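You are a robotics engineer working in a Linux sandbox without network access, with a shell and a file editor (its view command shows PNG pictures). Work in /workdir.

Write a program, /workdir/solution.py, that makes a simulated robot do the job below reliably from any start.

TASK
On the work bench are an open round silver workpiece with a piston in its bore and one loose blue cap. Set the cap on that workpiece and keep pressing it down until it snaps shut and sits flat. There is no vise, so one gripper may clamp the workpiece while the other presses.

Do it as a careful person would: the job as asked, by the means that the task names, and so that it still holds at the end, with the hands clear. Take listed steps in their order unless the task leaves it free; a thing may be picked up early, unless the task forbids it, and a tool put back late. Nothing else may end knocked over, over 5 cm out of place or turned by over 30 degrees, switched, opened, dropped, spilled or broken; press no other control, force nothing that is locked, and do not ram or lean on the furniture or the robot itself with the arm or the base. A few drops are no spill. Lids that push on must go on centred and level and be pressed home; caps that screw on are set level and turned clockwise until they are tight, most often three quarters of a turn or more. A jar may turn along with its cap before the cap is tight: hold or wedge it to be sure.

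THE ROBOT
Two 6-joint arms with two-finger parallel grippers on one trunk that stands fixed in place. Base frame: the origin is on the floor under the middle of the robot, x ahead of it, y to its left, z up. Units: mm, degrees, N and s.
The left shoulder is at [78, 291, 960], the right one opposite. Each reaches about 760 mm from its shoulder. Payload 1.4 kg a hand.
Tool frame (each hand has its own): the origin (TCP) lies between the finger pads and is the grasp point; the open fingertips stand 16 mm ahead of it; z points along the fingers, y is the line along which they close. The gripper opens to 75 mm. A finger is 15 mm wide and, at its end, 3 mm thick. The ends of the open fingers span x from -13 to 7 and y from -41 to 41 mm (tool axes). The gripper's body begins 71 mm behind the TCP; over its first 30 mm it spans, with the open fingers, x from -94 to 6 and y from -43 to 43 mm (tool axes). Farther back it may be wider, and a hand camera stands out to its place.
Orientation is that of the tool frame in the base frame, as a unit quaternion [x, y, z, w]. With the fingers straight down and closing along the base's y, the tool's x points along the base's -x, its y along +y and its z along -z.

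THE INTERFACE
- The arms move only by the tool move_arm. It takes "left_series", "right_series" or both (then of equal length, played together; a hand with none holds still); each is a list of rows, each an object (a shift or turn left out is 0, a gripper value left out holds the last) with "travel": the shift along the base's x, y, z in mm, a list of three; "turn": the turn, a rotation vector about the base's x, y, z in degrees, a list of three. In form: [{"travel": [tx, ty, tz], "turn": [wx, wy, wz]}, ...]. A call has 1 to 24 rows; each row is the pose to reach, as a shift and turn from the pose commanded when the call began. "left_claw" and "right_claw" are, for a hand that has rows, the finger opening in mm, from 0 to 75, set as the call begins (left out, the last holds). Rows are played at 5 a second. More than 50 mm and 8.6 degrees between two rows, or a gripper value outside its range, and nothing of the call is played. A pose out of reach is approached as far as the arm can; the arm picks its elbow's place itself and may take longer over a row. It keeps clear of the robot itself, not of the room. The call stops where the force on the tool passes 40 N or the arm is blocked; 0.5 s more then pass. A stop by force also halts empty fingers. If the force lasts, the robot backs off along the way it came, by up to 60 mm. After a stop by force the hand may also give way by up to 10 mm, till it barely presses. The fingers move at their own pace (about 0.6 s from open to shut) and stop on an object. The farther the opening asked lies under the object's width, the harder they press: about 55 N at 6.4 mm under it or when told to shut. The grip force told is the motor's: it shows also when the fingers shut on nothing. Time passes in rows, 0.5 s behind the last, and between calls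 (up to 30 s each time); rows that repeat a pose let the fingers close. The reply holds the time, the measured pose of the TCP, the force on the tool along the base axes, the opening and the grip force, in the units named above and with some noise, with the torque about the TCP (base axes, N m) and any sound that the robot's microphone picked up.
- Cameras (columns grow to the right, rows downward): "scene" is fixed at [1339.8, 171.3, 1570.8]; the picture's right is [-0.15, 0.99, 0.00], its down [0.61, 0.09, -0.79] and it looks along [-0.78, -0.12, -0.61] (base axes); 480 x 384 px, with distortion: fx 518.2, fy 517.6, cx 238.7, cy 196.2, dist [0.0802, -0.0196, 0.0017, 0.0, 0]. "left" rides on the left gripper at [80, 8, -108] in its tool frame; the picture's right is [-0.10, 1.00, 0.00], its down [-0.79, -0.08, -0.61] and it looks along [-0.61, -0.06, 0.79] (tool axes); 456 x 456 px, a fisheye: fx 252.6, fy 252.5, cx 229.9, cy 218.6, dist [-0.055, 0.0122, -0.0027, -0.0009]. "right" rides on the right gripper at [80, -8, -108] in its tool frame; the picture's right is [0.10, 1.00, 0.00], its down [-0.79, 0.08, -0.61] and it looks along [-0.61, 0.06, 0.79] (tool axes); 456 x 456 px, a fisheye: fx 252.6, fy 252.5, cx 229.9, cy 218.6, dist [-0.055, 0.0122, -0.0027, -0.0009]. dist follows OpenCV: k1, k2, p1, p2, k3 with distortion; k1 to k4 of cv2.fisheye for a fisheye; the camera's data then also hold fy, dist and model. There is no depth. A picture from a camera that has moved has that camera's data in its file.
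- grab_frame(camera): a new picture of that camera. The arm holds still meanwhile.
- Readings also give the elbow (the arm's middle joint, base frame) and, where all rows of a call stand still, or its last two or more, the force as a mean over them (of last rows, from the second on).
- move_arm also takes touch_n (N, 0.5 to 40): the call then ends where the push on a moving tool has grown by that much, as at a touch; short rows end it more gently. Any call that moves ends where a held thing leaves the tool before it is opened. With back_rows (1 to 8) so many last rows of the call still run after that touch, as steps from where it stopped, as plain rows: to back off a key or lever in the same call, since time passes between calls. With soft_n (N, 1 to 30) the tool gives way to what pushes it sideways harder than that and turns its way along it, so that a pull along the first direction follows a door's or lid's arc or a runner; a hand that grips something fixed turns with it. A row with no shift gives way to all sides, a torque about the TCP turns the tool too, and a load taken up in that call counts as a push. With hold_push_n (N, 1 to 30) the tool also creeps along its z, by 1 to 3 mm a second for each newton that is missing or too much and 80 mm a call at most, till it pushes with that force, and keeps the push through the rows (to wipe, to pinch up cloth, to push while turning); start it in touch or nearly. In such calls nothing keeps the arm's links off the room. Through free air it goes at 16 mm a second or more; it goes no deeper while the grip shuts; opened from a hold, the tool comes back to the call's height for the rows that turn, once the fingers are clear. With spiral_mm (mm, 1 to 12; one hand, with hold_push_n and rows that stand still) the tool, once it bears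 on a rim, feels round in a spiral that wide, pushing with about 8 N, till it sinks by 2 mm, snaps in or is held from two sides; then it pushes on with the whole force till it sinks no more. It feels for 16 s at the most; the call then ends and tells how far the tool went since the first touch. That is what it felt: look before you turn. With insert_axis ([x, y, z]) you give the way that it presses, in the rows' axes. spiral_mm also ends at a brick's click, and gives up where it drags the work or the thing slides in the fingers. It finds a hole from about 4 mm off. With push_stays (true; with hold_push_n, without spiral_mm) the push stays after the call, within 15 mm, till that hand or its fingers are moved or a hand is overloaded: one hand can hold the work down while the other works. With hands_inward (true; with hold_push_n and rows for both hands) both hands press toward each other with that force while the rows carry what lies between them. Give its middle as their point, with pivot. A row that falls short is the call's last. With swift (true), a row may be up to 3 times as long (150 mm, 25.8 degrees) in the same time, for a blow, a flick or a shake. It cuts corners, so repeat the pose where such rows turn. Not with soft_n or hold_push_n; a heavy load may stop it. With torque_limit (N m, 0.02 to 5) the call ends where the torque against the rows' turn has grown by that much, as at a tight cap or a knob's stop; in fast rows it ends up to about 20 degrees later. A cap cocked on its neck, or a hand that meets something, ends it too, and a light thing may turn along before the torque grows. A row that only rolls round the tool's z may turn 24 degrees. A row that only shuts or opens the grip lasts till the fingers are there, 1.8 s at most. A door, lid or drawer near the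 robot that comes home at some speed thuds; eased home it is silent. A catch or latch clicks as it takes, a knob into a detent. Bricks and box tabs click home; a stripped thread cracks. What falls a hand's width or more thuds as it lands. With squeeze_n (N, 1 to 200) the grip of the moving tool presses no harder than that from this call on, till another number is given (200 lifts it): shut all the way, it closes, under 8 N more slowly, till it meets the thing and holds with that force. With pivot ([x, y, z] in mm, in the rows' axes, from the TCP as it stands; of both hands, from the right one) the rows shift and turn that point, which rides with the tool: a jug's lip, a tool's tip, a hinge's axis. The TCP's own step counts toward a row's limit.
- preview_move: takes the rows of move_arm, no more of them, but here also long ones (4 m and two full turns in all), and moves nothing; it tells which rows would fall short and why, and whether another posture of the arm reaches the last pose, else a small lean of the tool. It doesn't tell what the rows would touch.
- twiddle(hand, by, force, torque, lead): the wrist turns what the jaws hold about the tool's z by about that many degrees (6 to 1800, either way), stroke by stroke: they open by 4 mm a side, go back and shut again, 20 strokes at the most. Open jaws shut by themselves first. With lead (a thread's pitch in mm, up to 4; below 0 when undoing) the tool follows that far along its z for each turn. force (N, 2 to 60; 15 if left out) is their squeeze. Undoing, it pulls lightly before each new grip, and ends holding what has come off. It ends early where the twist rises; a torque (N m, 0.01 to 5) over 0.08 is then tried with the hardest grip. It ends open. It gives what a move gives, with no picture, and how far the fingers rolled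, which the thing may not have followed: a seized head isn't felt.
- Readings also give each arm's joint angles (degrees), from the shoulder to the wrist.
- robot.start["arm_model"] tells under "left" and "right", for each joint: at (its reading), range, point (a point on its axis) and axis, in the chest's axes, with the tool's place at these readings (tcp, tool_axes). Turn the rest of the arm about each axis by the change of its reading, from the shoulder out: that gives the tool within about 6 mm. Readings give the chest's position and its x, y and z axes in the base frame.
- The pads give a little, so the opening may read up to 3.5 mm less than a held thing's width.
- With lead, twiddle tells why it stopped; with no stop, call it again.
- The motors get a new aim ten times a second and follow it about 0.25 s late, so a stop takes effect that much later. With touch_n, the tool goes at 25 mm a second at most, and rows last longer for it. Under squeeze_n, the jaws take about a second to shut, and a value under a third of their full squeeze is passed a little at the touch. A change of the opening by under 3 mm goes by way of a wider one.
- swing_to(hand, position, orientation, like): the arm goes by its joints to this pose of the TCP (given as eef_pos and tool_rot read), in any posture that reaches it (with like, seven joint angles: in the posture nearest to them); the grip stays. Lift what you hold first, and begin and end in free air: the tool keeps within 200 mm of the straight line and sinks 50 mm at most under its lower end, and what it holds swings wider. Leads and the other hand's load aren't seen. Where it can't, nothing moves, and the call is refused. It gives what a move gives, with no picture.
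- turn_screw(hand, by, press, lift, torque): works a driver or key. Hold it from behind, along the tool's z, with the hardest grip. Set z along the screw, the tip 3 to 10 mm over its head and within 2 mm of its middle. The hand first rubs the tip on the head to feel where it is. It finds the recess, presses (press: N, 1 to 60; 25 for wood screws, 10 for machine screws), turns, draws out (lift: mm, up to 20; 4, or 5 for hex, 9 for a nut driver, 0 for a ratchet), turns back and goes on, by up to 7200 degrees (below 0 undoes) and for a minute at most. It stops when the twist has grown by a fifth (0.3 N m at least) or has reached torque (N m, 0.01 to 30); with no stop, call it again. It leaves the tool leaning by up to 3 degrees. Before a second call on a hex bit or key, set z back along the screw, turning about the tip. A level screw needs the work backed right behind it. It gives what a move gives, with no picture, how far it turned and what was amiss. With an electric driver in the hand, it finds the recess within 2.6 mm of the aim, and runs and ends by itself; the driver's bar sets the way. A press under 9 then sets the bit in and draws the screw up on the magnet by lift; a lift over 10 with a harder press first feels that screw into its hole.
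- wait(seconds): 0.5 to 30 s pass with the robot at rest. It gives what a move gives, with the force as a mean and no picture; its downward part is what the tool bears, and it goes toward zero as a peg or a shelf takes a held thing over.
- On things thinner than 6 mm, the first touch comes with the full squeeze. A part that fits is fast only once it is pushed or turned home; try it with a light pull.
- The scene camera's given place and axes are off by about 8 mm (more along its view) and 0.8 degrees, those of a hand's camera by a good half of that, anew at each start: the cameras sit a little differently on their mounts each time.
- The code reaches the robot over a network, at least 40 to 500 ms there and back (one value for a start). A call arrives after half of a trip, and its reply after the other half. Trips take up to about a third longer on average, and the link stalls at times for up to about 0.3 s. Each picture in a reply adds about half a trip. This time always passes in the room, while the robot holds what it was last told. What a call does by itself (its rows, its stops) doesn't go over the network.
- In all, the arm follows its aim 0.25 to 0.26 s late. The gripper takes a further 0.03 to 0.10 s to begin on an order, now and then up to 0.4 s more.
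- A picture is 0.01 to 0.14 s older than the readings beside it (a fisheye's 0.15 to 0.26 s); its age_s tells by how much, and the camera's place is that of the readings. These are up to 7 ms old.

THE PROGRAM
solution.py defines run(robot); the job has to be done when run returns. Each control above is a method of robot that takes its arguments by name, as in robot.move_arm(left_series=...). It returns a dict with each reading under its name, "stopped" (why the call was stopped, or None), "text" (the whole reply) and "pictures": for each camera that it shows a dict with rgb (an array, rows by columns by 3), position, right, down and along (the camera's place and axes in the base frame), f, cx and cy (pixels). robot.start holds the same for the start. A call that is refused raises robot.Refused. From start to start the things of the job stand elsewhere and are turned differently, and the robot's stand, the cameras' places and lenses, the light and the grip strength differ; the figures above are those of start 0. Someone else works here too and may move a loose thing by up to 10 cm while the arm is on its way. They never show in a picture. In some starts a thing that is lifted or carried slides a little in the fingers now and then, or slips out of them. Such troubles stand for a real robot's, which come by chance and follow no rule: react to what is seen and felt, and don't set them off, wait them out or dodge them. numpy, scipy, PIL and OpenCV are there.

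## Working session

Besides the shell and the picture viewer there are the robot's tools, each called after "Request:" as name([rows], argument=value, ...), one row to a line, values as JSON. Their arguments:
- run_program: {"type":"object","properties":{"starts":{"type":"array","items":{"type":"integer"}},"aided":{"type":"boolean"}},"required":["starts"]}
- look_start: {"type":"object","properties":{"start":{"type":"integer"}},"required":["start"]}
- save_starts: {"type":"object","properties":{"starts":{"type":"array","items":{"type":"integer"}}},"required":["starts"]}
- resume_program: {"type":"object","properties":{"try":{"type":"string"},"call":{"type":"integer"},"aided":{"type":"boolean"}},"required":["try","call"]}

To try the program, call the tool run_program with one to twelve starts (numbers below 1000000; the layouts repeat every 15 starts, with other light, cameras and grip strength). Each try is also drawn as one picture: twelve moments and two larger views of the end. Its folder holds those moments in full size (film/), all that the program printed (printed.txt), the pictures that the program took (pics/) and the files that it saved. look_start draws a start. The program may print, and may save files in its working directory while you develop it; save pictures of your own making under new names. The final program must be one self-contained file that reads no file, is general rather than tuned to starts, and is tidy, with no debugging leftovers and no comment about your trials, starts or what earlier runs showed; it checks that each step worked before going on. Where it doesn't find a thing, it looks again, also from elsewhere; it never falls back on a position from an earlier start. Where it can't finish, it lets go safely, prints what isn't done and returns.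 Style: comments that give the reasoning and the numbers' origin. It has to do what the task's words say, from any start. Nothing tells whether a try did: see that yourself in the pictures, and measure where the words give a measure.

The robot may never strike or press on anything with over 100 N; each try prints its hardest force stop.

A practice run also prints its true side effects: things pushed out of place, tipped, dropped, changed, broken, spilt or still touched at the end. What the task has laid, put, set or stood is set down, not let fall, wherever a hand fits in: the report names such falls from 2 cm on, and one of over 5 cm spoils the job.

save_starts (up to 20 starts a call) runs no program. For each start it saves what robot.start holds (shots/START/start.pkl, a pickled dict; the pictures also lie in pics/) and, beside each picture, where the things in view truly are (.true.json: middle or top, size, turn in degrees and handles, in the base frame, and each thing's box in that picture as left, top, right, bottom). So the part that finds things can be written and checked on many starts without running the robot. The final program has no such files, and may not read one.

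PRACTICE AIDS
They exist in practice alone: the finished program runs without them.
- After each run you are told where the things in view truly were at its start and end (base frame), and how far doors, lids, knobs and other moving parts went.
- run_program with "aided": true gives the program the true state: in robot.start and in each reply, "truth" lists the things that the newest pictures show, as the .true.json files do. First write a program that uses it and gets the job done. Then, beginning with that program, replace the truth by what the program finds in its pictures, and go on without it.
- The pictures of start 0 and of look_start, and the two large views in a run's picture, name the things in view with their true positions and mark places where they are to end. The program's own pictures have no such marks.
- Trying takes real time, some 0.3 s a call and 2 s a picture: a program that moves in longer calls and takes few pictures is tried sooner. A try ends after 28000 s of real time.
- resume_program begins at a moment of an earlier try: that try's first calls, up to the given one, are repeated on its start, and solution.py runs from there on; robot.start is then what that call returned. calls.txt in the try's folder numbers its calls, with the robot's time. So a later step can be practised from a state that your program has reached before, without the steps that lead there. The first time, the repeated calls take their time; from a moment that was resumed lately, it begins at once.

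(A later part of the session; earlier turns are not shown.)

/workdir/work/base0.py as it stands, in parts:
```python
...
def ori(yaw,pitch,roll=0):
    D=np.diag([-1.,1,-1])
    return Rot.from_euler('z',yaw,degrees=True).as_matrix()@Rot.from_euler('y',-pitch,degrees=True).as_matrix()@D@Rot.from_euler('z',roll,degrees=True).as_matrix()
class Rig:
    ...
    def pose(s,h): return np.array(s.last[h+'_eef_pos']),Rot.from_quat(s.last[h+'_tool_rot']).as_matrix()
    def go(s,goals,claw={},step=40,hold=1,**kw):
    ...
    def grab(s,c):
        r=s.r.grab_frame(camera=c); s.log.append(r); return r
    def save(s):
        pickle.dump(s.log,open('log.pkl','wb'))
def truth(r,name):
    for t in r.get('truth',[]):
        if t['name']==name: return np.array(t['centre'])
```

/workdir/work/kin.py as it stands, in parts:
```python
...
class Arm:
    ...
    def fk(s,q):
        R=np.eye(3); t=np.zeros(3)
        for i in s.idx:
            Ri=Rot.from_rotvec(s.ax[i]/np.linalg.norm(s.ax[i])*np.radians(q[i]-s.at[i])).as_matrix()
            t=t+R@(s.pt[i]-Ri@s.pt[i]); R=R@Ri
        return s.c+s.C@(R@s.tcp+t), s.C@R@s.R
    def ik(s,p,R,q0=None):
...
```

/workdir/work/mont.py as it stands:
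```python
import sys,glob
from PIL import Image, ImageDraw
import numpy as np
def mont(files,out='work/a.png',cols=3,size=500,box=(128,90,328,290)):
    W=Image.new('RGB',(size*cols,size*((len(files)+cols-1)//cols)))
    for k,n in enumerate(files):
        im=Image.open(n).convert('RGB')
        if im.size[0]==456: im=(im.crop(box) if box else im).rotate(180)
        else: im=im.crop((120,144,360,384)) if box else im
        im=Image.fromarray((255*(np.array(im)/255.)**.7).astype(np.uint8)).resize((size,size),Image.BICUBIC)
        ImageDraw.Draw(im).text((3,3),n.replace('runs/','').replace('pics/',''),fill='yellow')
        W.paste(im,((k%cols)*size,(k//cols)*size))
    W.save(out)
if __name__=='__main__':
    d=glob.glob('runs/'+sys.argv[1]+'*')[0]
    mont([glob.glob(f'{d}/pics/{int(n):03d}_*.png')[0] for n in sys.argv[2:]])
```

View /workdir/work/a.png

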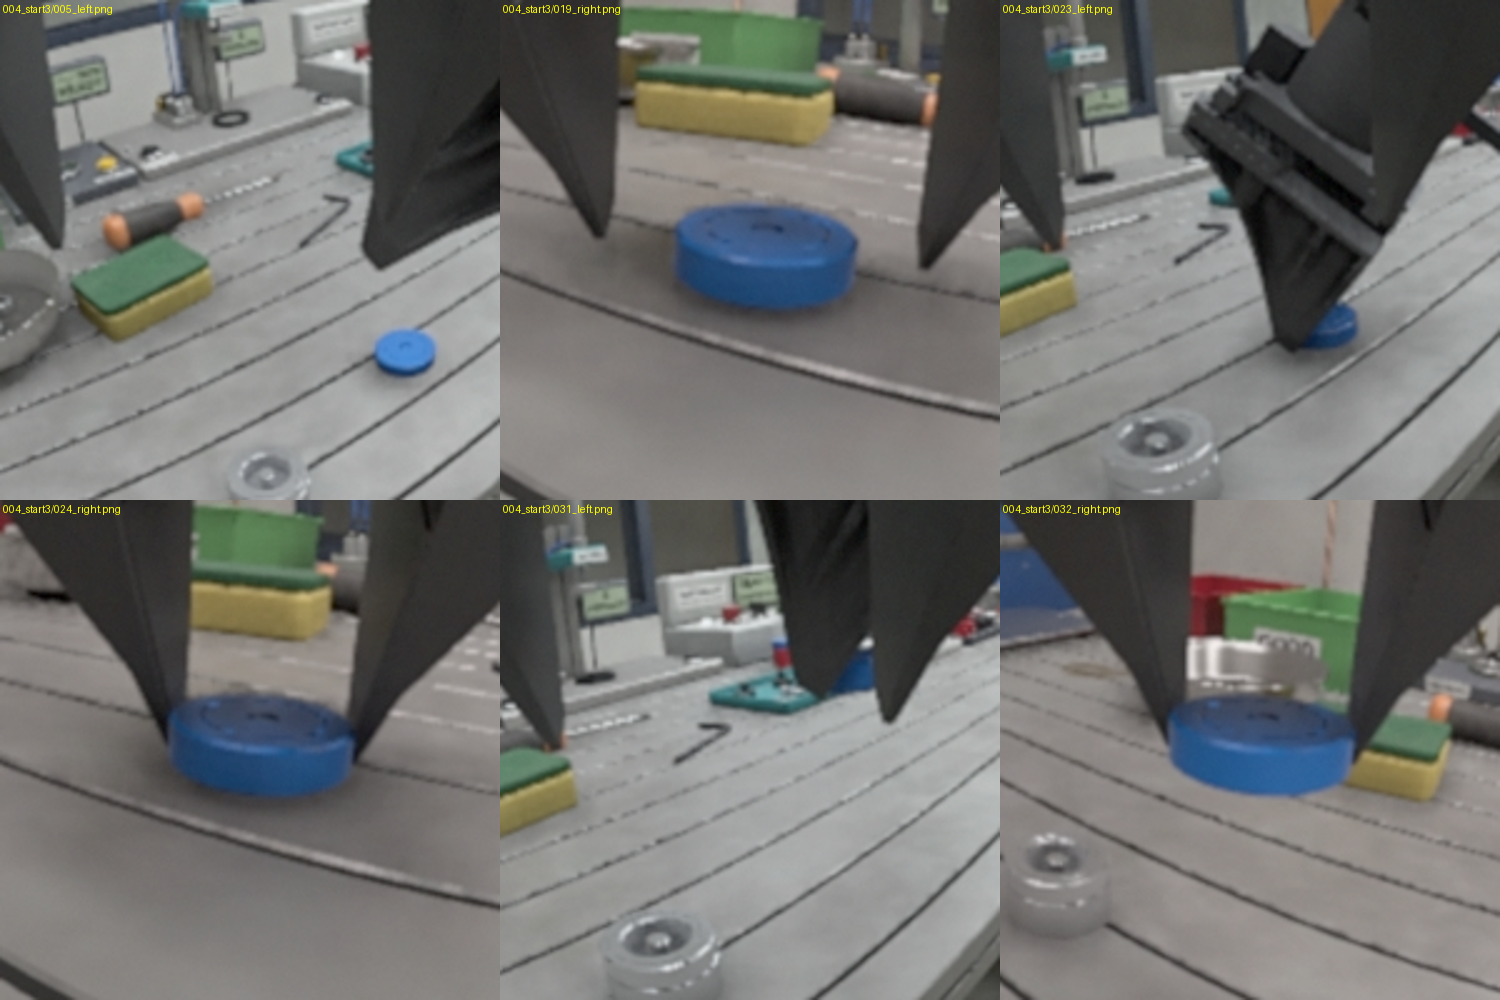

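```bash
cd /workdir; tail -3 runs/004_start3/calls.txt; cat work/base0.py work/vis0.py > solution.py; cat >> solution.py <<'E'
def run(robot):
    g=Rig(robot)
    g.go({'right':(np.array([540,-80,930.]),ori(40,30)),'left':(np.array([490,50,900.]),ori(-65,45))})
    g.go({'right':(np.array([540,-45,925.]),ori(30,30))})
    for c in ('left',): r=g.grab(c); print(g.pose('left')[0],g.pose('right')[0], truth(r,'cap'))
    g.go({'right':(np.array([520,-40,930.]),ori(30,10))})
    for c in ('left',): r=g.grab(c); print(g.pose('left')[0],g.pose('right')[0], truth(r,'cap'))
    g.go({'right':(np.array([540,-40,930.]),ori(30,38,-35))})
    for c in ('left',): r=g.grab(c); print(g.pose('left')[0],g.pose('right')[0], truth(r,'cap'))
    g.go({'right':(np.array([540,-40,930.]),ori(30,38,35))})
    for c in ('left',): r=g.grab(c); print(g.pose('left')[0],g.pose('right')[0], truth(r,'cap'))
    g.go({'right':(np.array([700,-70,1100.]),ori(10,110,0))})
    for c in ('scene',): r=g.grab(c); print(g.pose('left')[0],g.pose('right')[0], truth(r,'cap'))
    g.save()
E
```

```text
26 33.5 s grab_frame
27 34.2 s grab_frame
28 34.8 s grab_frame
```

Request:
resume_program(try="004_start3", call=25, aided=true)

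```text
start 3: the program ran to its end; ended at 51 s after 11 calls; force stops 0; side effects: capped silver/cap tipped; capped silver/cap is still touched; picture: runs/005_start3/film.png
truly, at the start (base frame, mm): capped workpiece middle [573.0, 50.0, 797.0], turned -90.0 degrees; fitted piston middle [573.0, 50.0, 800.0], turned -170.0 degrees; cap middle [610.0, -80.0, 791.0], turned -90.0 degrees
truly, at the end (base frame, mm): capped workpiece middle [573.0, 50.0, 797.0], turned -90.0 degrees; cap middle [714.0, -67.0, 1099.0], turned -83.0 degrees; fitted piston middle [573.0, 50.0, 800.0], turned -170.0 degrees; sponge middle [793.0, 20.0, 801.0]; hex key middle [810.0, -160.0, 787.0], turned -70.0 degrees; cross screwdriver middle [903.0, -90.0, 800.0], turned -86.0 degrees; steel parts dish middle [828.0, 150.0, 806.0], turned -90.0 degrees; nut middle [841.0, 126.0, 803.0], turned -15.0 degrees; nut middle [835.0, 151.0, 803.0], turned -40.0 degrees; height gauge probe middle [1101.0, 0.0, 977.0], slid to 0.0 (shut 0.0, open 95.0); piston tray middle [845.0, -330.0, 793.0], turned -90.0 degrees; cap press ram middle [1085.0, -237.0, 933.0], slid to 0.0 (shut 0.0, open 95.0)
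truly, parts that move: height gauge probe slides from 0 (shut) to 95 (open) mm: 0 at the start, 0 to 0 on the way, 0 at the end; cap press ram slides from 0 (shut) to 95 (open) mm: 0 at the start, 0 to 0 on the way, 0 at the end
t 35.0 right cmd [540. -80. 930.] err [-3.   0.9 -1.8] rerr [-0.3  0.6  0.2] F [-4.5, -0.8, -2.4] w 39.0 24.6 q [23.4, 42.2, 0.0, 60.5, 49.1, 81.7, -14.7] None
t 35.0 left cmd [490.  50. 900.] err [ 1.5 -0.8 -3.5] rerr [0.4 0.1 0. ] F [5.0, -1.8, -0.2] w 75.1 0.1 q [23.7, 29.5, 0.0, 93.8, 20.2, 62.4, -32.1] None
t 36.6 right cmd [540. -45. 925.] err [-2.4 -1.   8.2] rerr [ 0.4 -0.3  0.8] F [-6.1, -3.3, -0.9] w 39.0 25.4 q [27.7, 44.6, 0.0, 55.7, 49.3, 88.4, -2.6] None
[491.5  49.3 896.5] [537.6 -46.  933.2] [533. -49. 923.]
t 38.6 right cmd [520. -40. 930.] err [11.2 -4.5  6.9] rerr [  6.4 -10.4   0.6] F [-3.3, -2.5, -0.7] w 39.0 25.0 q [28.3, 59.4, 0.0, 25.5, 72.9, 88.9, -2.0] None
[491.4  49.3 896.4] [531.2 -44.5 936.9] [526. -48. 927.]
t 41.8 right cmd [540. -40. 930.] err [ 8.5 -1.4 -4.9] rerr [ 8.6 -4.6  4.1] F [4.6, 3.8, 0.2] w 39.0 25.3 q [28.2, 31.8, 0.0, 87.0, 15.0, 82.1, -35.9] None
[491.3  49.4 896.4] [548.5 -41.4 925.1] [547. -44. 915.]
t 45.6 right cmd [540. -40. 930.] err [ 7.5 -1.  -5.5] rerr [ -0.6 -10.1  -2.9] F [-0.4, 0.8, -1.2] w 39.0 24.6 q [26.7, 31.7, 0.0, 87.6, 14.0, 93.5, 31.1] None
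[491.2  49.5 896.4] [547.5 -41.  924.5] [543. -36. 914.]
t 49.8 right cmd [ 700.  -70. 1100.] err [ 8.6 -1.1  3. ] rerr [  1.4 -10.7  -0.1] F [-6.4, -2.2, 0.1] w 39.0 24.7 q [22.4, 53.1, 0.0, 74.4, -68.8, 100.4, -6.8] None
[491.   49.6 896.4] [ 708.6  -71.1 1103. ] [ 714.  -67. 1099.]
```

```bash
cd /workdir; ls runs/005_start3/pics | grep png | tr '\n' ' '; python3 - <<'E'
import sys,glob; sys.path.insert(0,'work')
from mont import *
f=sorted(glob.glob('runs/005_start3/pics/*_left.png'))[-4:]
mont(f,cols=2,size=600,box=(130,120,290,280))
a=Image.open('work/a.png'); s=Image.open(sorted(glob.glob('runs/005_start3/pics/*_scene.png'))[-1])
W=Image.new('RGB',(1920,1200)); W.paste(a,(0,0)); W.paste(s.resize((720,576)),(1200,0)); W.save('work/a.png')
E
```

```text
035_left.png 037_left.png 040_left.png 042_left.png 045_scene.png 
```

View /workdir/work/a.png

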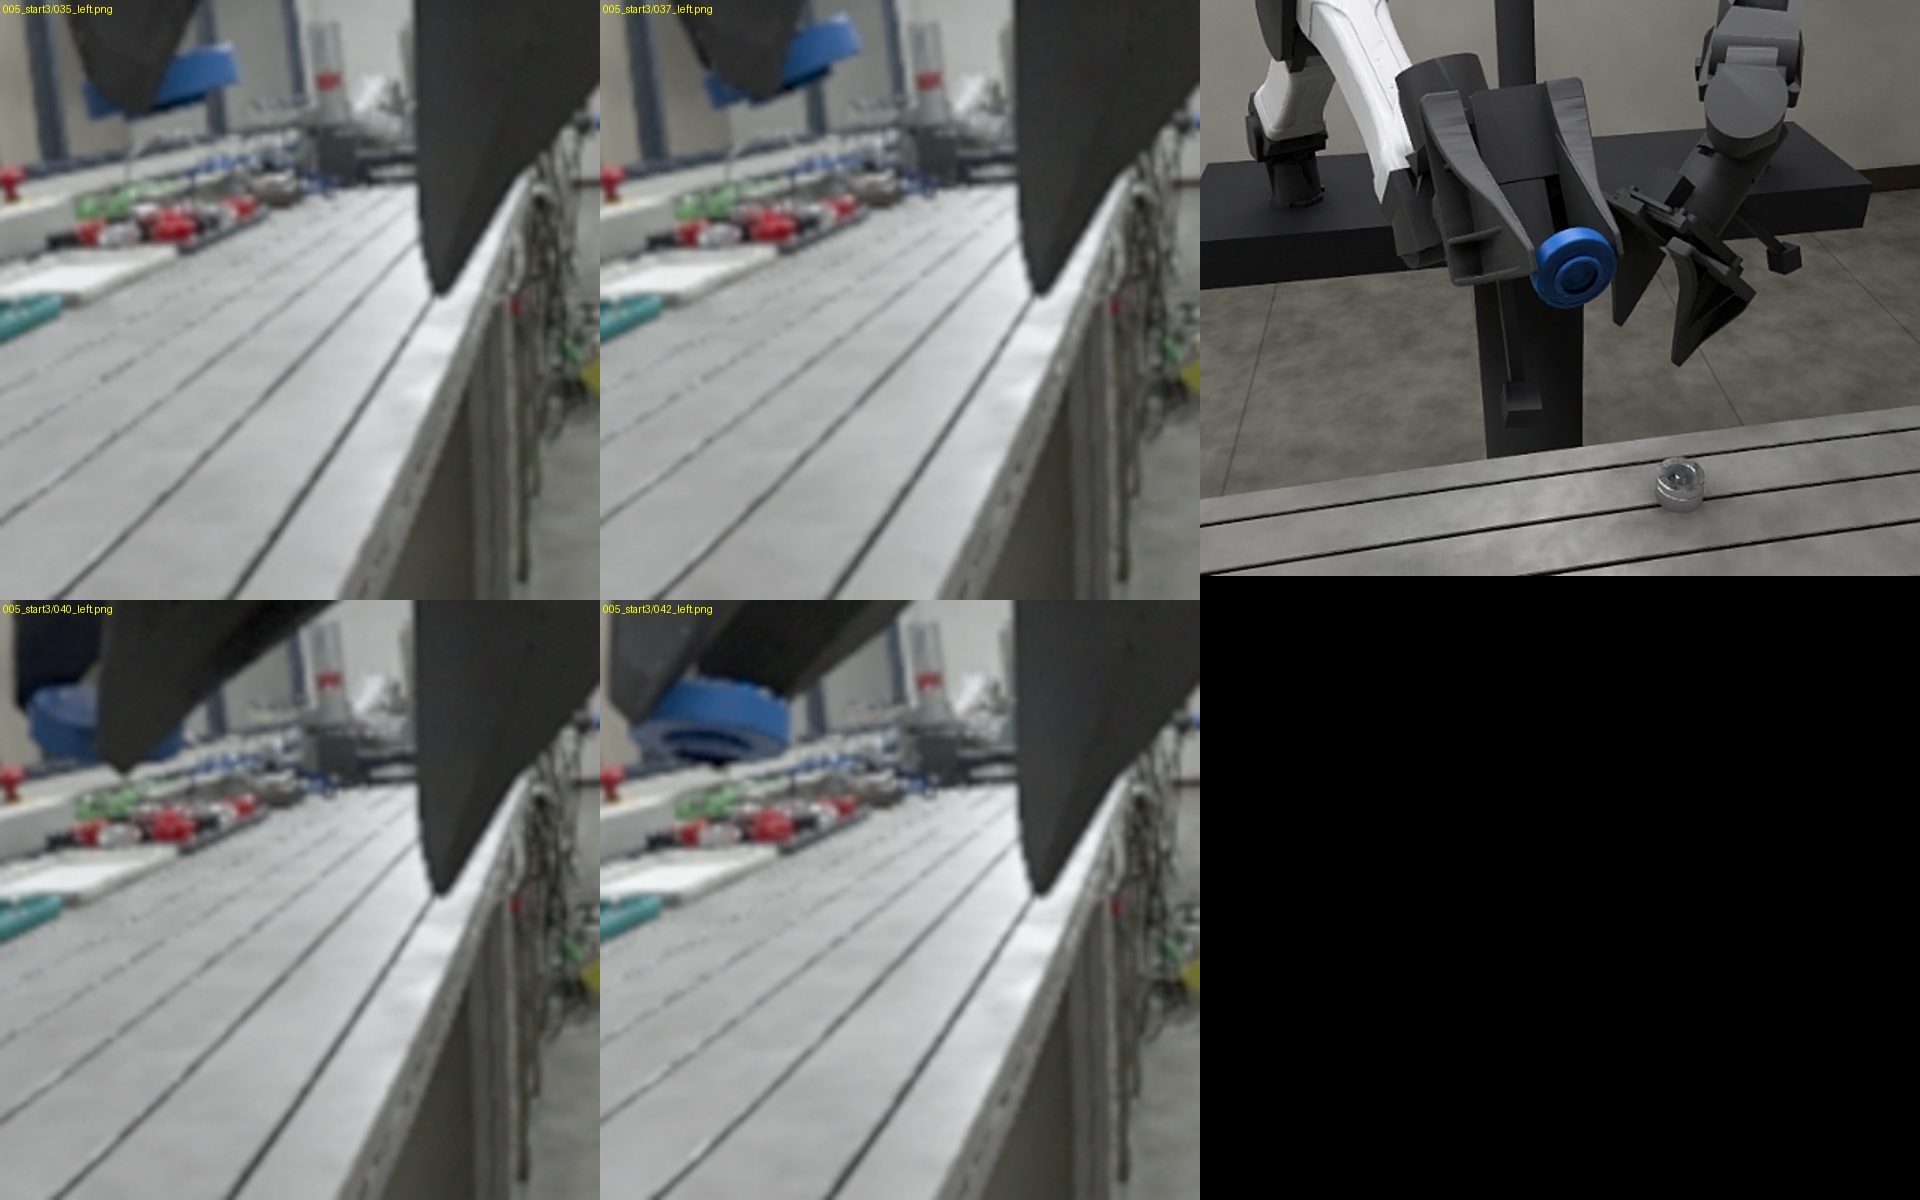

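```bash
cd /workdir; cat work/base0.py work/vis0.py > solution.py; cat >> solution.py <<'E'
def run(robot):
    g=Rig(robot); L=[]
    import io,contextlib
    def rec(tag): L.append((tag,g.cmd['right'][0].copy(),g.cmd['right'][1].copy(),{k:v for k,v in g.last.items() if k!='pictures'}))
    P=np.array([640,-30,860.]); yaw=np.degrees(np.arctan2(270,580)); R=ori(yaw,48)
    g.go({'right':(P,R)}); rec('start')
    er=np.array([np.cos(np.radians(yaw)),np.sin(np.radians(yaw)),0]); ez=np.array([0,0,1.]); el=np.cross(ez,er)
    with contextlib.redirect_stdout(io.StringIO()):
      for k in range(3): g.last=robot.wait(seconds=3); rec('wait')
      for name,e in (('z',-ez),('r',er),('l',el)):
        for s in [3]*6+[-3]*12+[3]*6:
            g.go({'right':(g.cmd['right'][0]+e*s,R)},hold=0); rec(name)
      for k in range(3): g.last=robot.wait(seconds=3); rec('wait')
    pickle.dump((L,{k:v for k,v in robot.start.items() if k!='pictures'}),open('log.pkl','wb'))
E
```

```text
(no output)
```

Request:
run_program(starts=[3,10], aided=true)

```text
start 3: the program ran to its end; ended at 112 s after 79 calls; force stops 0; side effects: none; picture: runs/006_start3/film.png
truly, at the start (base frame, mm): capped workpiece middle [573.0, 50.0, 797.0], turned -90.0 degrees; fitted piston middle [573.0, 50.0, 800.0], turned -170.0 degrees; cap middle [610.0, -80.0, 791.0], turned -90.0 degrees
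truly, at the end (base frame, mm): capped workpiece middle [573.0, 50.0, 797.0], turned -90.0 degrees; cap middle [610.0, -80.0, 791.0], turned -90.0 degrees; fitted piston middle [573.0, 50.0, 800.0], turned -170.0 degrees; sponge middle [793.0, 20.0, 801.0]; hex key middle [810.0, -160.0, 787.0], turned -70.0 degrees; steel parts dish middle [828.0, 150.0, 806.0], turned -90.0 degrees; cross screwdriver middle [903.0, -90.0, 800.0], turned -86.0 degrees; piston middle [812.0, -278.0, 798.0], turned -90.0 degrees; piston middle [826.0, -314.0, 798.0], turned -90.0 degrees; piston middle [872.0, -284.0, 798.0], turned -90.0 degrees; piston tray middle [845.0, -330.0, 793.0], turned -90.0 degrees; piston middle [877.0, -345.0, 798.0], turned -90.0 degrees; piston middle [851.0, -376.0, 798.0], turned -90.0 degrees
t 3.0 right cmd [640. -30. 860.] err [-2.8  1.9  4.3] rerr [ 0.   0.2 -0.2] F [-8.0, -2.6, 0.2] w 74.9 0.2 q [25.3, 56.9, 0.0, 57.4, 17.8, 90.2, 0.4] None

start 10: the program ran to its end; ended at 90 s after 79 calls; force stops 0; side effects: none; picture: runs/006_start10/film.png
truly, at the start (base frame, mm): capped workpiece middle [723.0, 0.0, 797.0], turned -90.0 degrees; cap middle [710.0, -130.0, 791.0], turned -90.0 degrees
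truly, at the end (base frame, mm): capped workpiece middle [723.0, 0.0, 797.0], turned -90.0 degrees; fitted piston middle [723.0, 0.0, 800.0], turned -170.0 degrees; cap middle [710.0, -130.0, 791.0], turned -90.0 degrees; sponge middle [943.0, -30.0, 801.0]; hex key middle [910.0, -210.0, 787.0], turned -70.0 degrees; steel parts dish middle [978.0, 100.0, 806.0], turned -90.0 degrees; piston middle [912.0, -328.0, 798.0], turned -90.0 degrees; cross screwdriver middle [1053.0, -140.0, 800.0], turned -86.0 degrees; piston middle [926.0, -364.0, 798.0], turned -90.0 degrees
t 2.8 right cmd [640. -30. 860.] err [-2.2  0.3  5.7] rerr [-0.1 -0.3 -0.1] F [-11.2, -4.6, -0.3] w 75.1 0.1 q [25.2, 56.5, 0.0, 58.0, 17.3, 90.4, 0.1] None
```

```bash
cd /workdir; cat > work/t3.py <<'E'
import sys; sys.path.insert(0,'work')
from kin import *
from PIL import Image, ImageDraw
np.set_printoptions(precision=2,suppress=True,linewidth=170)
try:
    import matplotlib; matplotlib.use('Agg'); import matplotlib.pyplot as plt; print('mpl')
except Exception as e: print(e)
for s in (3,10):
    L,st=pickle.load(open(f'runs/006_start{s}/log.pkl','rb')); a=Arm(st,'right')
    print('start',s)
    for k,(tag,p,R,r) in enumerate(L):
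        q=np.array(r['right_joint angles']); pm=np.array(r['right_eef_pos']); Rm=Rot.from_quat(r['right_tool_rot']).as_matrix()
        qc,_=a.ik(p,R,q); qm,_=a.ik(pm,Rm,q)
        if s==3 and (k<52 and (k%2==0 or k<4) or k>=52 and k%3==0) or s==10 and k%4==0: print(tag,'%.1f'%r['t'],'perr',pm-p,'q',q[[0,1,3,4]],'qerr',(qm-qc)[a.idx], 'F',r['right_force'])
    print((qm-q), a.fk(q)[0]-pm)
E
python3 work/t3.py
```

```text
No module named 'matplotlib'
start 3
start 3.0 perr [-2.8  1.9  4.3] q [25.3 56.9 57.4 17.8] qerr [ 0.3  -0.66  0.17  0.64  0.27  0.39] F [-8.0, -2.6, 0.2]
wait 6.9 perr [-2.5  1.7  4.4] q [25.2 56.9 57.4 17.8] qerr [ 0.24 -0.76  0.44  0.3   0.13  0.36] F [-5.9, -2.8, 0.3]
wait 10.9 perr [-2.3  1.5  4.5] q [25.2 56.9 57.3 17.8] qerr [ 0.21 -0.74  0.37  0.34  0.11  0.34] F [-6.2, -2.3, 0.2]
wait 14.8 perr [-2.1  1.4  4.5] q [25.2 57.  57.3 17.8] qerr [ 0.24 -0.68  0.26  0.41  0.27  0.41] F [-5.9, -1.5, -0.4]
z 16.0 perr [-1.8  1.5  5.8] q [25.2 57.2 57.3 17.5] qerr [ 0.23 -0.67 -0.07  0.72  0.27  0.41] F [-4.1, -0.5, 1.4]
z 18.4 perr [0.1 2.2 8.7] q [25.2 57.6 57.4 16.6] qerr [ 0.2  -0.58 -0.68  0.87  0.21  0.38] F [6.4, 4.0, 1.7]
z 20.9 perr [0.6 2.3 9.4] q [25.2 58.1 57.7 15.8] qerr [ 0.19 -0.51 -0.98  1.1   0.2   0.37] F [4.9, 2.2, 1.4]
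z 23.2 perr [0.4 2.5 6.1] q [25.2 58.3 58.  15.3] qerr [ 0.22 -0.32 -0.57  0.51  0.22  0.39] F [-2.0, -1.3, 0.5]
z 25.5 perr [-0.3  1.7 -0.1] q [25.1 58.3 58.  15.7] qerr [ 0.18  0.13 -0.22  0.08  0.24  0.38] F [-2.2, -0.9, -1.0]
z 27.9 perr [-2.2  0.7 -6.1] q [25.1 58.3 57.6 16.8] qerr [ 0.17  0.42  0.25 -0.04  0.18  0.32] F [-5.3, -1.7, -1.2]
z 30.3 perr [ -3.1   0.3 -11.1] q [25.1 58.2 57.1 17.7] qerr [ 0.15  0.76  0.52 -0.26  0.12  0.38] F [-1.8, 0.0, -1.7]
z 32.6 perr [ -3.    0.  -13.3] q [25.1 58.2 56.1 19. ] qerr [ 0.13  1.09  0.23 -0.03  0.18  0.37] F [-0.4, -0.9, -2.5]
z 35.0 perr [ -3.1   0.  -15. ] q [25.1 58.1 55.4 19.9] qerr [ 0.17  1.24  0.27 -0.09  0.28  0.36] F [-1.0, -0.5, -1.6]
z 37.3 perr [ -2.8   0.2 -11.5] q [25.1 57.9 54.9 20.5] qerr [ 0.18  1.06 -0.15  0.4   0.31  0.36] F [0.7, 1.6, 0.7]
z 39.7 perr [-1.   0.4 -5.4] q [25.1 57.9 55.1 19.8] qerr [ 0.08  0.78 -0.7   0.69  0.11  0.29] F [-1.4, -0.3, -0.4]
z 42.1 perr [-1.3  0.8 -2.3] q [25.1 57.9 56.  18.7] qerr [ 0.14  0.44 -0.68  0.86  0.16  0.3 ] F [1.4, 2.0, 0.8]
r 44.4 perr [-1.32  0.63  4.3 ] q [25.1 58.  55.5 18.5] qerr [ 0.14 -0.65  0.31  0.22  0.22  0.34] F [-7.5, -3.4, -0.9]
r 46.7 perr [0.24 1.1  5.2 ] q [25.1 60.2 51.2 20.2] qerr [ 0.09 -0.42 -0.15  0.18  0.12  0.31] F [-13.6, -5.6, -0.5]
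r 49.0 perr [0.2  1.47 6.  ] q [25.1 62.3 47.  22.2] qerr [ 0.13 -0.52 -0.07  0.1   0.18  0.33] F [-8.3, -4.4, -0.7]
r 51.5 perr [ 0.5   0.67 -0.7 ] q [25.  63.4 45.9 23. ] qerr [ 0.04  0.62 -1.19  0.8   0.09  0.32] F [10.5, 6.1, 0.2]
r 53.8 perr [-1.36  0.4  -8.5 ] q [25.1 62.  50.1 21.2] qerr [ 0.14  1.38 -1.42  1.26  0.31  0.32] F [8.9, 4.3, -1.6]
r 56.1 perr [-2.02 -0.17 -9.4 ] q [25.1 59.7 54.4 19.1] qerr [ 0.11  1.2  -0.9   1.02  0.26  0.31] F [7.0, 4.1, -0.1]
r 58.5 perr [-1.68  0.17 -9.5 ] q [25.  58.  57.8 17.5] qerr [ 0.13  1.31 -1.07  1.08  0.27  0.32] F [10.5, 5.2, -1.2]
r 60.9 perr [-1.74 -0.2  -9.3 ] q [25.  56.1 61.4 15.8] qerr [ 0.1   1.21 -0.9   1.    0.25  0.3 ] F [12.0, 7.2, -1.2]
r 63.1 perr [-2.3  -0.57 -9.1 ] q [25.  54.3 64.6 14.3] qerr [ 0.09  0.99 -0.52  0.84  0.24  0.29] F [8.7, 5.4, -0.5]
r 65.5 perr [-3.3  -1.17 -7.5 ] q [25.  53.7 65.6 13.8] qerr [0.05 0.37 0.45 0.23 0.15 0.27] F [-2.9, -1.4, -2.2]
r 67.8 perr [-0.04  0.1   5.3 ] q [25.  54.3 62.4 14.8] qerr [ 0.02 -0.73  0.43 -0.19  0.09  0.25] F [-6.6, -2.9, -0.6]
r 70.1 perr [-0.28  0.47  5.5 ] q [25.  55.9 59.3 16.3] qerr [ 0.06 -0.77  0.47 -0.19  0.12  0.28] F [-7.7, -2.6, 0.4]
l 74.8 perr [ 0.9  -1.76  4.7 ] q [25.7 57.1 57.2 17.4] qerr [-0.27 -0.5   0.03  0.2  -0.45 -0.29] F [-4.4, -2.7, 0.1]
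l 78.3 perr [ 1.   -2.22  4.8 ] q [26.5 57.1 57.2 17.4] qerr [-0.32 -0.6   0.22  0.06 -0.5  -0.35] F [-8.1, -4.8, 0.5]
l 81.7 perr [-1.    2.34  5.1 ] q [26.1 57.1 57.1 17.4] qerr [ 0.25 -0.59  0.16  0.07  0.16  0.21] F [-2.9, -0.9, -0.3]
l 85.2 perr [-0.5  1.8  5.3] q [25.2 57.1 57.  17.6] qerr [ 0.18 -0.47 -0.16  0.35  0.17  0.38] F [-4.2, -0.9, 0.4]
l 89.0 perr [-0.4   1.66  4.9 ] q [24.2 57.2 56.9 17.6] qerr [ 0.16 -0.44 -0.12  0.28  0.15  0.37] F [-3.5, -1.7, 0.6]
l 92.5 perr [-0.8   2.22  4.9 ] q [23.3 57.2 56.9 17.6] qerr [ 0.23 -0.5  -0.01  0.22  0.2   0.42] F [-4.8, -2.8, 1.2]
l 96.1 perr [ 1.3  -1.74  4.7 ] q [23.7 57.3 56.8 17.6] qerr [-0.28 -0.38 -0.2   0.29 -0.37 -0.08] F [-6.6, -3.1, -0.6]
l 99.5 perr [ 1.6 -1.9  5.1] q [24.7 57.3 56.8 17.6] qerr [-0.32 -0.33 -0.39  0.46 -0.49 -0.32] F [-3.3, -1.6, 0.3]
wait 111.4 perr [ 1.5 -1.1  4.5] q [24.7 57.3 56.8 17.6] qerr [-0.24 -0.22 -0.46  0.42 -0.43 -0.26] F [-2.3, -1.4, 0.9]
[ 0.04  0.16  0.   -0.27  0.15 -0.03  0.03] [-0.1  -0.62  0.24]
start 10
start 2.8 perr [-2.2  0.3  5.7] q [25.2 56.5 58.  17.3] qerr [ 0.21 -1.09  0.86  0.03  0.4   0.06] F [-11.2, -4.6, -0.3]
z 14.8 perr [-1.5  0.   5.4] q [25.1 57.  57.8 17.1] qerr [ 0.14 -0.79  0.28  0.46  0.34  0.05] F [-7.6, -2.8, 0.1]
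z 18.4 perr [ 1.2  0.9 10.3] q [25.1 57.8 58.4 15.2] qerr [ 0.12 -0.83 -0.39  0.54  0.36  0.08] F [-0.8, 0.4, 1.5]
z 22.0 perr [0.  0.1 0.4] q [25.1 58.  58.5 15.2] qerr [ 0.1  -0.27  0.6  -0.63  0.34 -0.03] F [-3.9, -1.1, -0.1]
z 25.7 perr [-1.7 -0.3 -8.1] q [25.1 57.9 57.4 17.3] qerr [ 0.12  0.49  0.61 -0.51  0.33  0.08] F [-1.6, -0.5, -1.4]
z 29.4 perr [ -2.2  -1.1 -14.3] q [25.  57.9 55.8 19.4] qerr [ 0.07  1.    0.75 -0.65  0.33  0.09] F [-0.8, -1.1, -2.7]
z 33.0 perr [-2.1 -0.8 -9.2] q [25.1 57.8 56.1 19.1] qerr [ 0.1   0.74  0.13  0.14  0.33 -0.  ] F [6.0, 3.0, -0.3]
r 36.5 perr [-0.82  0.13  3.1 ] q [25.1 57.9 56.  17.9] qerr [ 0.13 -0.58  0.51 -0.12  0.34  0.  ] F [-6.0, -3.3, 1.2]
r 40.1 perr [0.7  0.77 6.8 ] q [25.1 61.9 47.8 21.4] qerr [ 0.13 -0.9   0.69 -0.62  0.38  0.05] F [-7.0, -3.4, 0.2]
r 43.7 perr [ -1.46  -0.9  -11.1 ] q [25.  61.8 51.1 20.3] qerr [ 0.05  1.17 -0.37  0.3   0.27 -0.02] F [9.3, 3.7, 0.0]
r 47.3 perr [ -1.08  -0.23 -10.6 ] q [25.1 58.  58.1 16.9] qerr [ 0.11  1.31 -0.68  0.47  0.35  0.12] F [7.0, 3.3, -0.1]
r 50.9 perr [-1.4  -0.87 -9.4 ] q [25.  54.4 64.8 13.8] qerr [ 0.07  0.97 -0.2   0.23  0.35  0.08] F [11.1, 5.3, -1.4]
r 54.6 perr [ 0.26 -0.4   5.9 ] q [25.  54.  62.9 14.3] qerr [ 0.05 -1.02  1.05 -0.87  0.36  0.1 ] F [-11.9, -5.4, 0.5]
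l 58.1 perr [ 1.27 -1.22  5.4 ] q [25.2 56.9 57.7 16.7] qerr [-0.09 -0.85  0.86 -0.83  0.17 -0.2 ] F [-8.2, -3.8, 1.4]
l 61.7 perr [ 1.53 -1.7   5.5 ] q [26.3 56.9 57.6 16.8] qerr [-0.25 -0.7   0.44 -0.38 -0.32 -0.5 ] F [-4.4, -3.3, 0.9]
l 65.3 perr [-0.4   2.14  5.  ] q [26.1 57.  57.5 16.8] qerr [ 0.26 -0.77  0.75 -0.72  0.32  0.09] F [-4.9, -2.6, -0.5]
l 68.9 perr [-0.07  1.82  5.5 ] q [24.9 56.9 57.6 16.8] qerr [ 0.26 -0.71  0.5  -0.47  0.46  0.17] F [-3.1, -0.6, 0.9]
l 72.6 perr [0.07 2.   5.4 ] q [23.6 57.  57.4 16.9] qerr [ 0.27 -0.68  0.46 -0.48  0.51  0.3 ] F [-5.2, -0.8, 0.3]
l 76.4 perr [ 2.   -2.04  5.6 ] q [23.8 57.  57.3 17. ] qerr [-0.25 -0.67  0.42 -0.48 -0.13 -0.34] F [0.5, 0.1, -0.3]
wait 82.8 perr [ 1.4 -0.6  5.1] q [24.8 57.2 57.2 17.1] qerr [-0.18 -0.56  0.27 -0.35 -0.43 -0.5 ] F [-5.9, -3.6, -0.3]
[-0.01 -0.01  0.    0.03 -0.06 -0.04 -0.  ] [-0.08 -0.06 -0.06]
```

```bash
cd /workdir; cat work/base0.py work/vis0.py > solution.py; cat >> solution.py <<'E'
def tr(r):
    print('   TRUE',[(t['name'][:8],t['centre'],t['tilt'],t['foot_top_z']) for t in r['truth'] if t['name'] in('cap','capped workpiece')])
def run(robot):
    g=Rig(robot)
    wp=np.array([573,50,797.])
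    R=Rot.from_euler('z',4,degrees=True).as_matrix()@g.cmd['right'][1]
    g.go({'left':(np.array([520,170,860.]),ori(-50,45))})
    g.go({'right':(np.array([575,52,860.]),R)})
    for z in (845,835,830):
        r=g.grab('right'); tr(r); e=wp-truth(r,'cap')
        g.go({'right':(np.r_[g.cmd['right'][0][:2]+e[:2],z],R)})
    for c in ('scene','left','right'): r=g.grab(c)
    tr(r)
    for k in range(14):
        r=g.go({'right':(g.cmd['right'][0]+[0,0,-4 if k<5 else -10],R)},hold=2)
        print([l for l in r['text'].split('\n') if not l.startswith(('left','right','chest','t:'))], r['right_eef_pos'], r['right_wrist_torque'])
        r=g.grab('right'); tr(r)
    for c in ('scene','left'): r=g.grab(c)
    g.save()
E
```

```text
(no output)
```

Request:
resume_program(try="004_start3", call=25, aided=true)

```text
start 3: the program ran to its end; ended at 78 s after 41 calls; force stops 0; side effects: capped silver was pushed out of place; capped silver/cap is still touched; picture: runs/007_start3/film.png
truly, at the start (base frame, mm): capped workpiece middle [573.0, 50.0, 797.0], turned -90.0 degrees; fitted piston middle [573.0, 50.0, 800.0], turned -170.0 degrees; cap middle [610.0, -80.0, 791.0], turned -90.0 degrees
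truly, at the end (base frame, mm): capped workpiece middle [619.0, 82.0, 797.0], turned -90.0 degrees; cap middle [619.0, 82.0, 813.0], turned -78.0 degrees; sponge middle [793.0, 20.0, 801.0]; steel parts dish middle [828.0, 150.0, 806.0], turned -90.0 degrees; hex key middle [810.0, -160.0, 787.0], turned -70.0 degrees; cross screwdriver middle [903.0, -90.0, 800.0], turned -86.0 degrees; good parts bin middle [1048.0, 170.0, 820.0], turned -90.0 degrees
6.  35.6] rerr [ 2.  -3.2  0.7] F [-0.4, -1.2, 5.8] w 39.0 24.8 q [34.4, 65.5, 0.0, 46.3, 26.6, 90.0, 0.1] None
[] [585.0, 60.0, 825.6] [-0.1, 0.13, 0.03]
   TRUE [('capped w', [583.0, 57.0, 797.0], 0, [785.0, 810.0]), ('cap', [583.0, 57.0, 815.0], 3, [807.0, 823.0])]
t 61.9 right cmd [576.  54. 780.] err [14.   9.3 45. ] rerr [ 2.9 -4.5  0.7] F [-0.6, -0.9, 6.0] w 39.0 25.6 q [34.4, 65.9, 0.0, 46.5, 24.5, 90.0, 0.1] None
[] [590.0, 63.3, 825.0] [-0.11, 0.14, 0.04]
   TRUE [('capped w', [588.0, 61.0, 797.0], 0, [785.0, 810.0]), ('cap', [588.0, 61.0, 815.0], 3, [807.0, 822.0])]
t 64.2 right cmd [576.  54. 770.] err [19.  12.7 54.7] rerr [ 3.9 -6.   0.7] F [-0.5, -0.2, 6.9] w 39.0 25.6 q [34.4, 66.0, 0.0, 47.2, 21.9, 90.0, 0.1] None
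[] [595.0, 66.7, 824.7] [-0.07, 0.13, 0.06]
   TRUE [('capped w', [593.0, 64.0, 797.0], 0, [785.0, 810.0]), ('cap', [593.0, 64.0, 815.0], 1, [808.0, 822.0])]
t 66.5 right cmd [576.  54. 760.] err [23.7 15.8 64. ] rerr [ 4.7 -7.2  0.8] F [-3.9, -3.3, 8.4] w 39.0 25.1 q [34.4, 66.5, 0.0, 47.2, 19.9, 90.0, 0.2] None
[] [599.7, 69.8, 824.0] [-0.09, 0.12, 0.03]
   TRUE [('capped w', [597.0, 67.0, 797.0], 0, [785.0, 810.0]), ('cap', [598.0, 68.0, 814.0], 1, [808.0, 821.0])]
t 68.6 right cmd [576.  54. 750.] err [28.3 19.2 73.4] rerr [ 5.7 -8.4  0.7] F [-3.2, -2.8, 8.9] w 39.0 25.2 q [34.4, 67.0, 0.0, 47.3, 17.7, 90.0, 0.2] None
[] [604.3, 73.2, 823.4] [-0.08, 0.12, 0.03]
   TRUE [('capped w', [603.0, 71.0, 797.0], 0, [785.0, 810.0]), ('cap', [603.0, 71.0, 814.0], 1, [807.0, 821.0])]
t 70.9 right cmd [576.  54. 740.] err [34.  23.3 82. ] rerr [  6.6 -10.    0.7] F [-4.3, -2.7, 9.5] w 39.0 24.8 q [34.5, 67.7, 0.0, 47.3, 15.1, 90.1, 0.2] None
['heard: snap'] [610.0, 77.3, 822.0] [-0.07, 0.09, 0.05]
   TRUE [('capped w', [609.0, 75.0, 797.0], 0, [785.0, 810.0]), ('cap', [609.0, 75.0, 813.0], 0, [807.0, 820.0])]
t 73.1 right cmd [576.  54. 730.] err [38.5 26.7 91.6] rerr [  7.4 -11.2   0.6] F [-4.7, -3.5, 11.0] w 39.0 25.2 q [34.5, 68.4, 0.0, 47.0, 13.3, 90.1, 0.2] None
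[] [614.5, 80.7, 821.6] [-0.09, 0.09, 0.04]
   TRUE [('capped w', [614.0, 78.0, 797.0], 0, [785.0, 810.0]), ('cap', [614.0, 78.0, 813.0], 0, [807.0, 820.0])]
t 75.4 right cmd [576.  54. 720.] err [ 44.2  30.  101. ] rerr [  8.4 -12.7   0.6] F [-5.7, -4.1, 11.7] w 39.0 24.9 q [34.4, 69.2, 0.0, 46.8, 10.9, 90.1, 0.2] None
[] [620.2, 84.0, 821.0] [-0.08, 0.1, 0.01]
   TRUE [('capped w', [619.0, 82.0, 797.0], 0, [785.0, 810.0]), ('cap', [619.0, 82.0, 813.0], 0, [807.0, 820.0])]
```

```bash
cd /workdir; head -28 runs/007_start3/printed.txt | cut -c1-190; ls runs/007_start3/pics | grep png | tr '\n' ' '
```

```text
t 34.8 left cmd [520. 170. 860.] err [ 0.3  0.8 -3.2] rerr [0.2 0.7 0.1] F [3.9, -0.2, -0.4] w 75.1 0.1 q [8.9, 29.1, 0.0, 104.4, 10.2, 62.5, -31.6] None
t 36.6 right cmd [575.  52. 860.] err [-1.  -1.3  9.3] rerr [ 0.2 -0.4  0.8] F [-8.5, -5.4, -2.2] w 39.0 25.4 q [34.3, 63.2, 0.0, 39.2, 39.3, 89.8, 0.0] None
   TRUE [('capped w', [573.0, 50.0, 797.0], 0, [785.0, 810.0]), ('cap', [571.0, 48.0, 858.0], 0, [851.0, 864.0])]
t 38.6 right cmd [577.  54. 845.] err [-0.7 -1.4 12. ] rerr [ 0.3 -0.4  0.7] F [-3.1, -2.3, 0.5] w 39.0 25.3 q [34.3, 64.6, 0.0, 39.3, 37.8, 89.9, 0.0] None
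   TRUE [('capped w', [573.0, 50.0, 797.0], 0, [785.0, 810.0]), ('cap', [573.0, 50.0, 845.0], 0, [839.0, 852.0])]
t 40.6 right cmd [577.  54. 835.] err [ 0.1 -0.6 13.4] rerr [ 0.4 -0.6  0.8] F [-0.1, -0.3, 0.3] w 39.0 25.0 q [34.3, 64.8, 0.0, 41.0, 35.6, 89.9, 0.1] None
   TRUE [('capped w', [573.0, 50.0, 797.0], 0, [785.0, 810.0]), ('cap', [574.0, 50.0, 837.0], 0, [830.0, 843.0])]
t 42.6 right cmd [576.  54. 830.] err [ 0.1 -1.  12.1] rerr [ 0.3 -0.5  0.7] F [0.8, 1.6, 1.9] w 39.0 24.7 q [34.3, 64.8, 0.0, 42.4, 34.5, 89.9, 0.1] None
   TRUE [('capped w', [573.0, 50.0, 797.0], 0, [785.0, 810.0]), ('cap', [573.0, 50.0, 830.0], 0, [824.0, 837.0])]
t 46.1 right cmd [576.  54. 826.] err [-0.2 -1.2 12. ] rerr [ 0.3 -0.4  0.7] F [-2.2, -1.4, 1.2] w 39.0 24.9 q [34.3, 64.8, 0.0, 43.2, 33.7, 89.9, 0.1] None
[] [575.8, 52.8, 838.0] [-0.02, 0.03, 0.03]
   TRUE [('capped w', [573.0, 50.0, 797.0], 0, [785.0, 810.0]), ('cap', [573.0, 50.0, 827.0], 0, [820.0, 833.0])]
t 48.4 right cmd [576.  54. 822.] err [-0.3 -1.  12.8] rerr [ 0.3 -0.5  0.7] F [-1.2, -2.0, 1.7] w 39.0 24.9 q [34.4, 64.8, 0.0, 43.9, 32.9, 89.9, 0.1] None
[] [575.7, 53.0, 834.8] [-0.05, 0.03, 0.05]
   TRUE [('capped w', [573.0, 50.0, 797.0], 0, [785.0, 810.0]), ('cap', [573.0, 50.0, 823.0], 0, [816.0, 830.0])]
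t 50.6 right cmd [576.  54. 818.] err [-0.2 -0.7 13.2] rerr [ 0.3 -0.6  0.7] F [-1.2, -1.5, 1.0] w 39.0 25.0 q [34.4, 64.9, 0.0, 44.5, 32.1, 89.9, 0.1] None
[] [575.8, 53.3, 831.2] [-0.02, 0.08, 0.07]
   TRUE [('capped w', [573.0, 50.0, 797.0], 0, [785.0, 810.0]), ('cap', [573.0, 50.0, 820.0], 0, [813.0, 826.0])]
t 52.8 right cmd [576.  54. 814.] err [ 0.5 -0.3 15.1] rerr [ 0.5 -0.7  0.7] F [1.1, -0.7, 1.5] w 39.0 24.9 q [34.4, 65.0, 0.0, 45.0, 31.3, 89.9, 0.1] None
[] [576.5, 53.7, 829.1] [-0.01, 0.06, 0.1]
   TRUE [('capped w', [573.0, 50.0, 797.0], 0, [785.0, 810.0]), ('cap', [574.0, 51.0, 818.0], 0, [811.0, 824.0])]
t 55.0 right cmd [576.  54. 810.] err [ 0.9  0.2 16.1] rerr [ 0.5 -0.8  0.9] F [-0.4, -0.6, 2.1] w 39.0 24.7 q [34.4, 65.4, 0.0, 45.0, 30.9, 89.9, 0.1] None
[] [576.9, 54.2, 826.1] [-0.02, 0.03, 0.09]
   TRUE [('capped w', [574.0, 51.0, 797.0], 0, [785.0, 810.0]), ('cap', [574.0, 51.0, 815.0], 0, [808.0, 821.0])]
t 57.2 right cmd [576.  54. 800.] err [ 5.1  3.1 25.8] rerr [ 1.3 -2.   0.8] F [1.4, 0.7, 2.8] w 39.0 24.6 q [34.4, 65.4, 0.0, 45.6, 28.8, 90.0, 0.1] None
[] [581.1, 57.1, 825.8] [-0.08, 0.15, 0.03]
   TRUE [('capped w', [578.0, 54.0, 797.0], 0, [785.0, 810.0]), ('cap', [578.0, 54.0, 815.0], 1, [808.0, 822.0])]
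t 59.5 right cmd [576.  54. 790.] err [ 9.   6.  35.6] rerr [ 2.  -3.2  0.7] F [-0.4, -1.2, 5.8] w 39.0 24.8 q [34.4, 65.5, 0.0, 46.3, 26.6, 90.0, 0.1] None
036_right.png 038_right.png 040_right.png 043_scene.png 044_left.png 045_right.png 047_right.png 050_right.png 052_right.png 054_right.png 057_right.png 059_right.png 061_right.png 064_right.png 066_right.png 069_right.png 071_right.png 073_right.png 076_right.png 078_right.png 079_scene.png 080_left.png 
```

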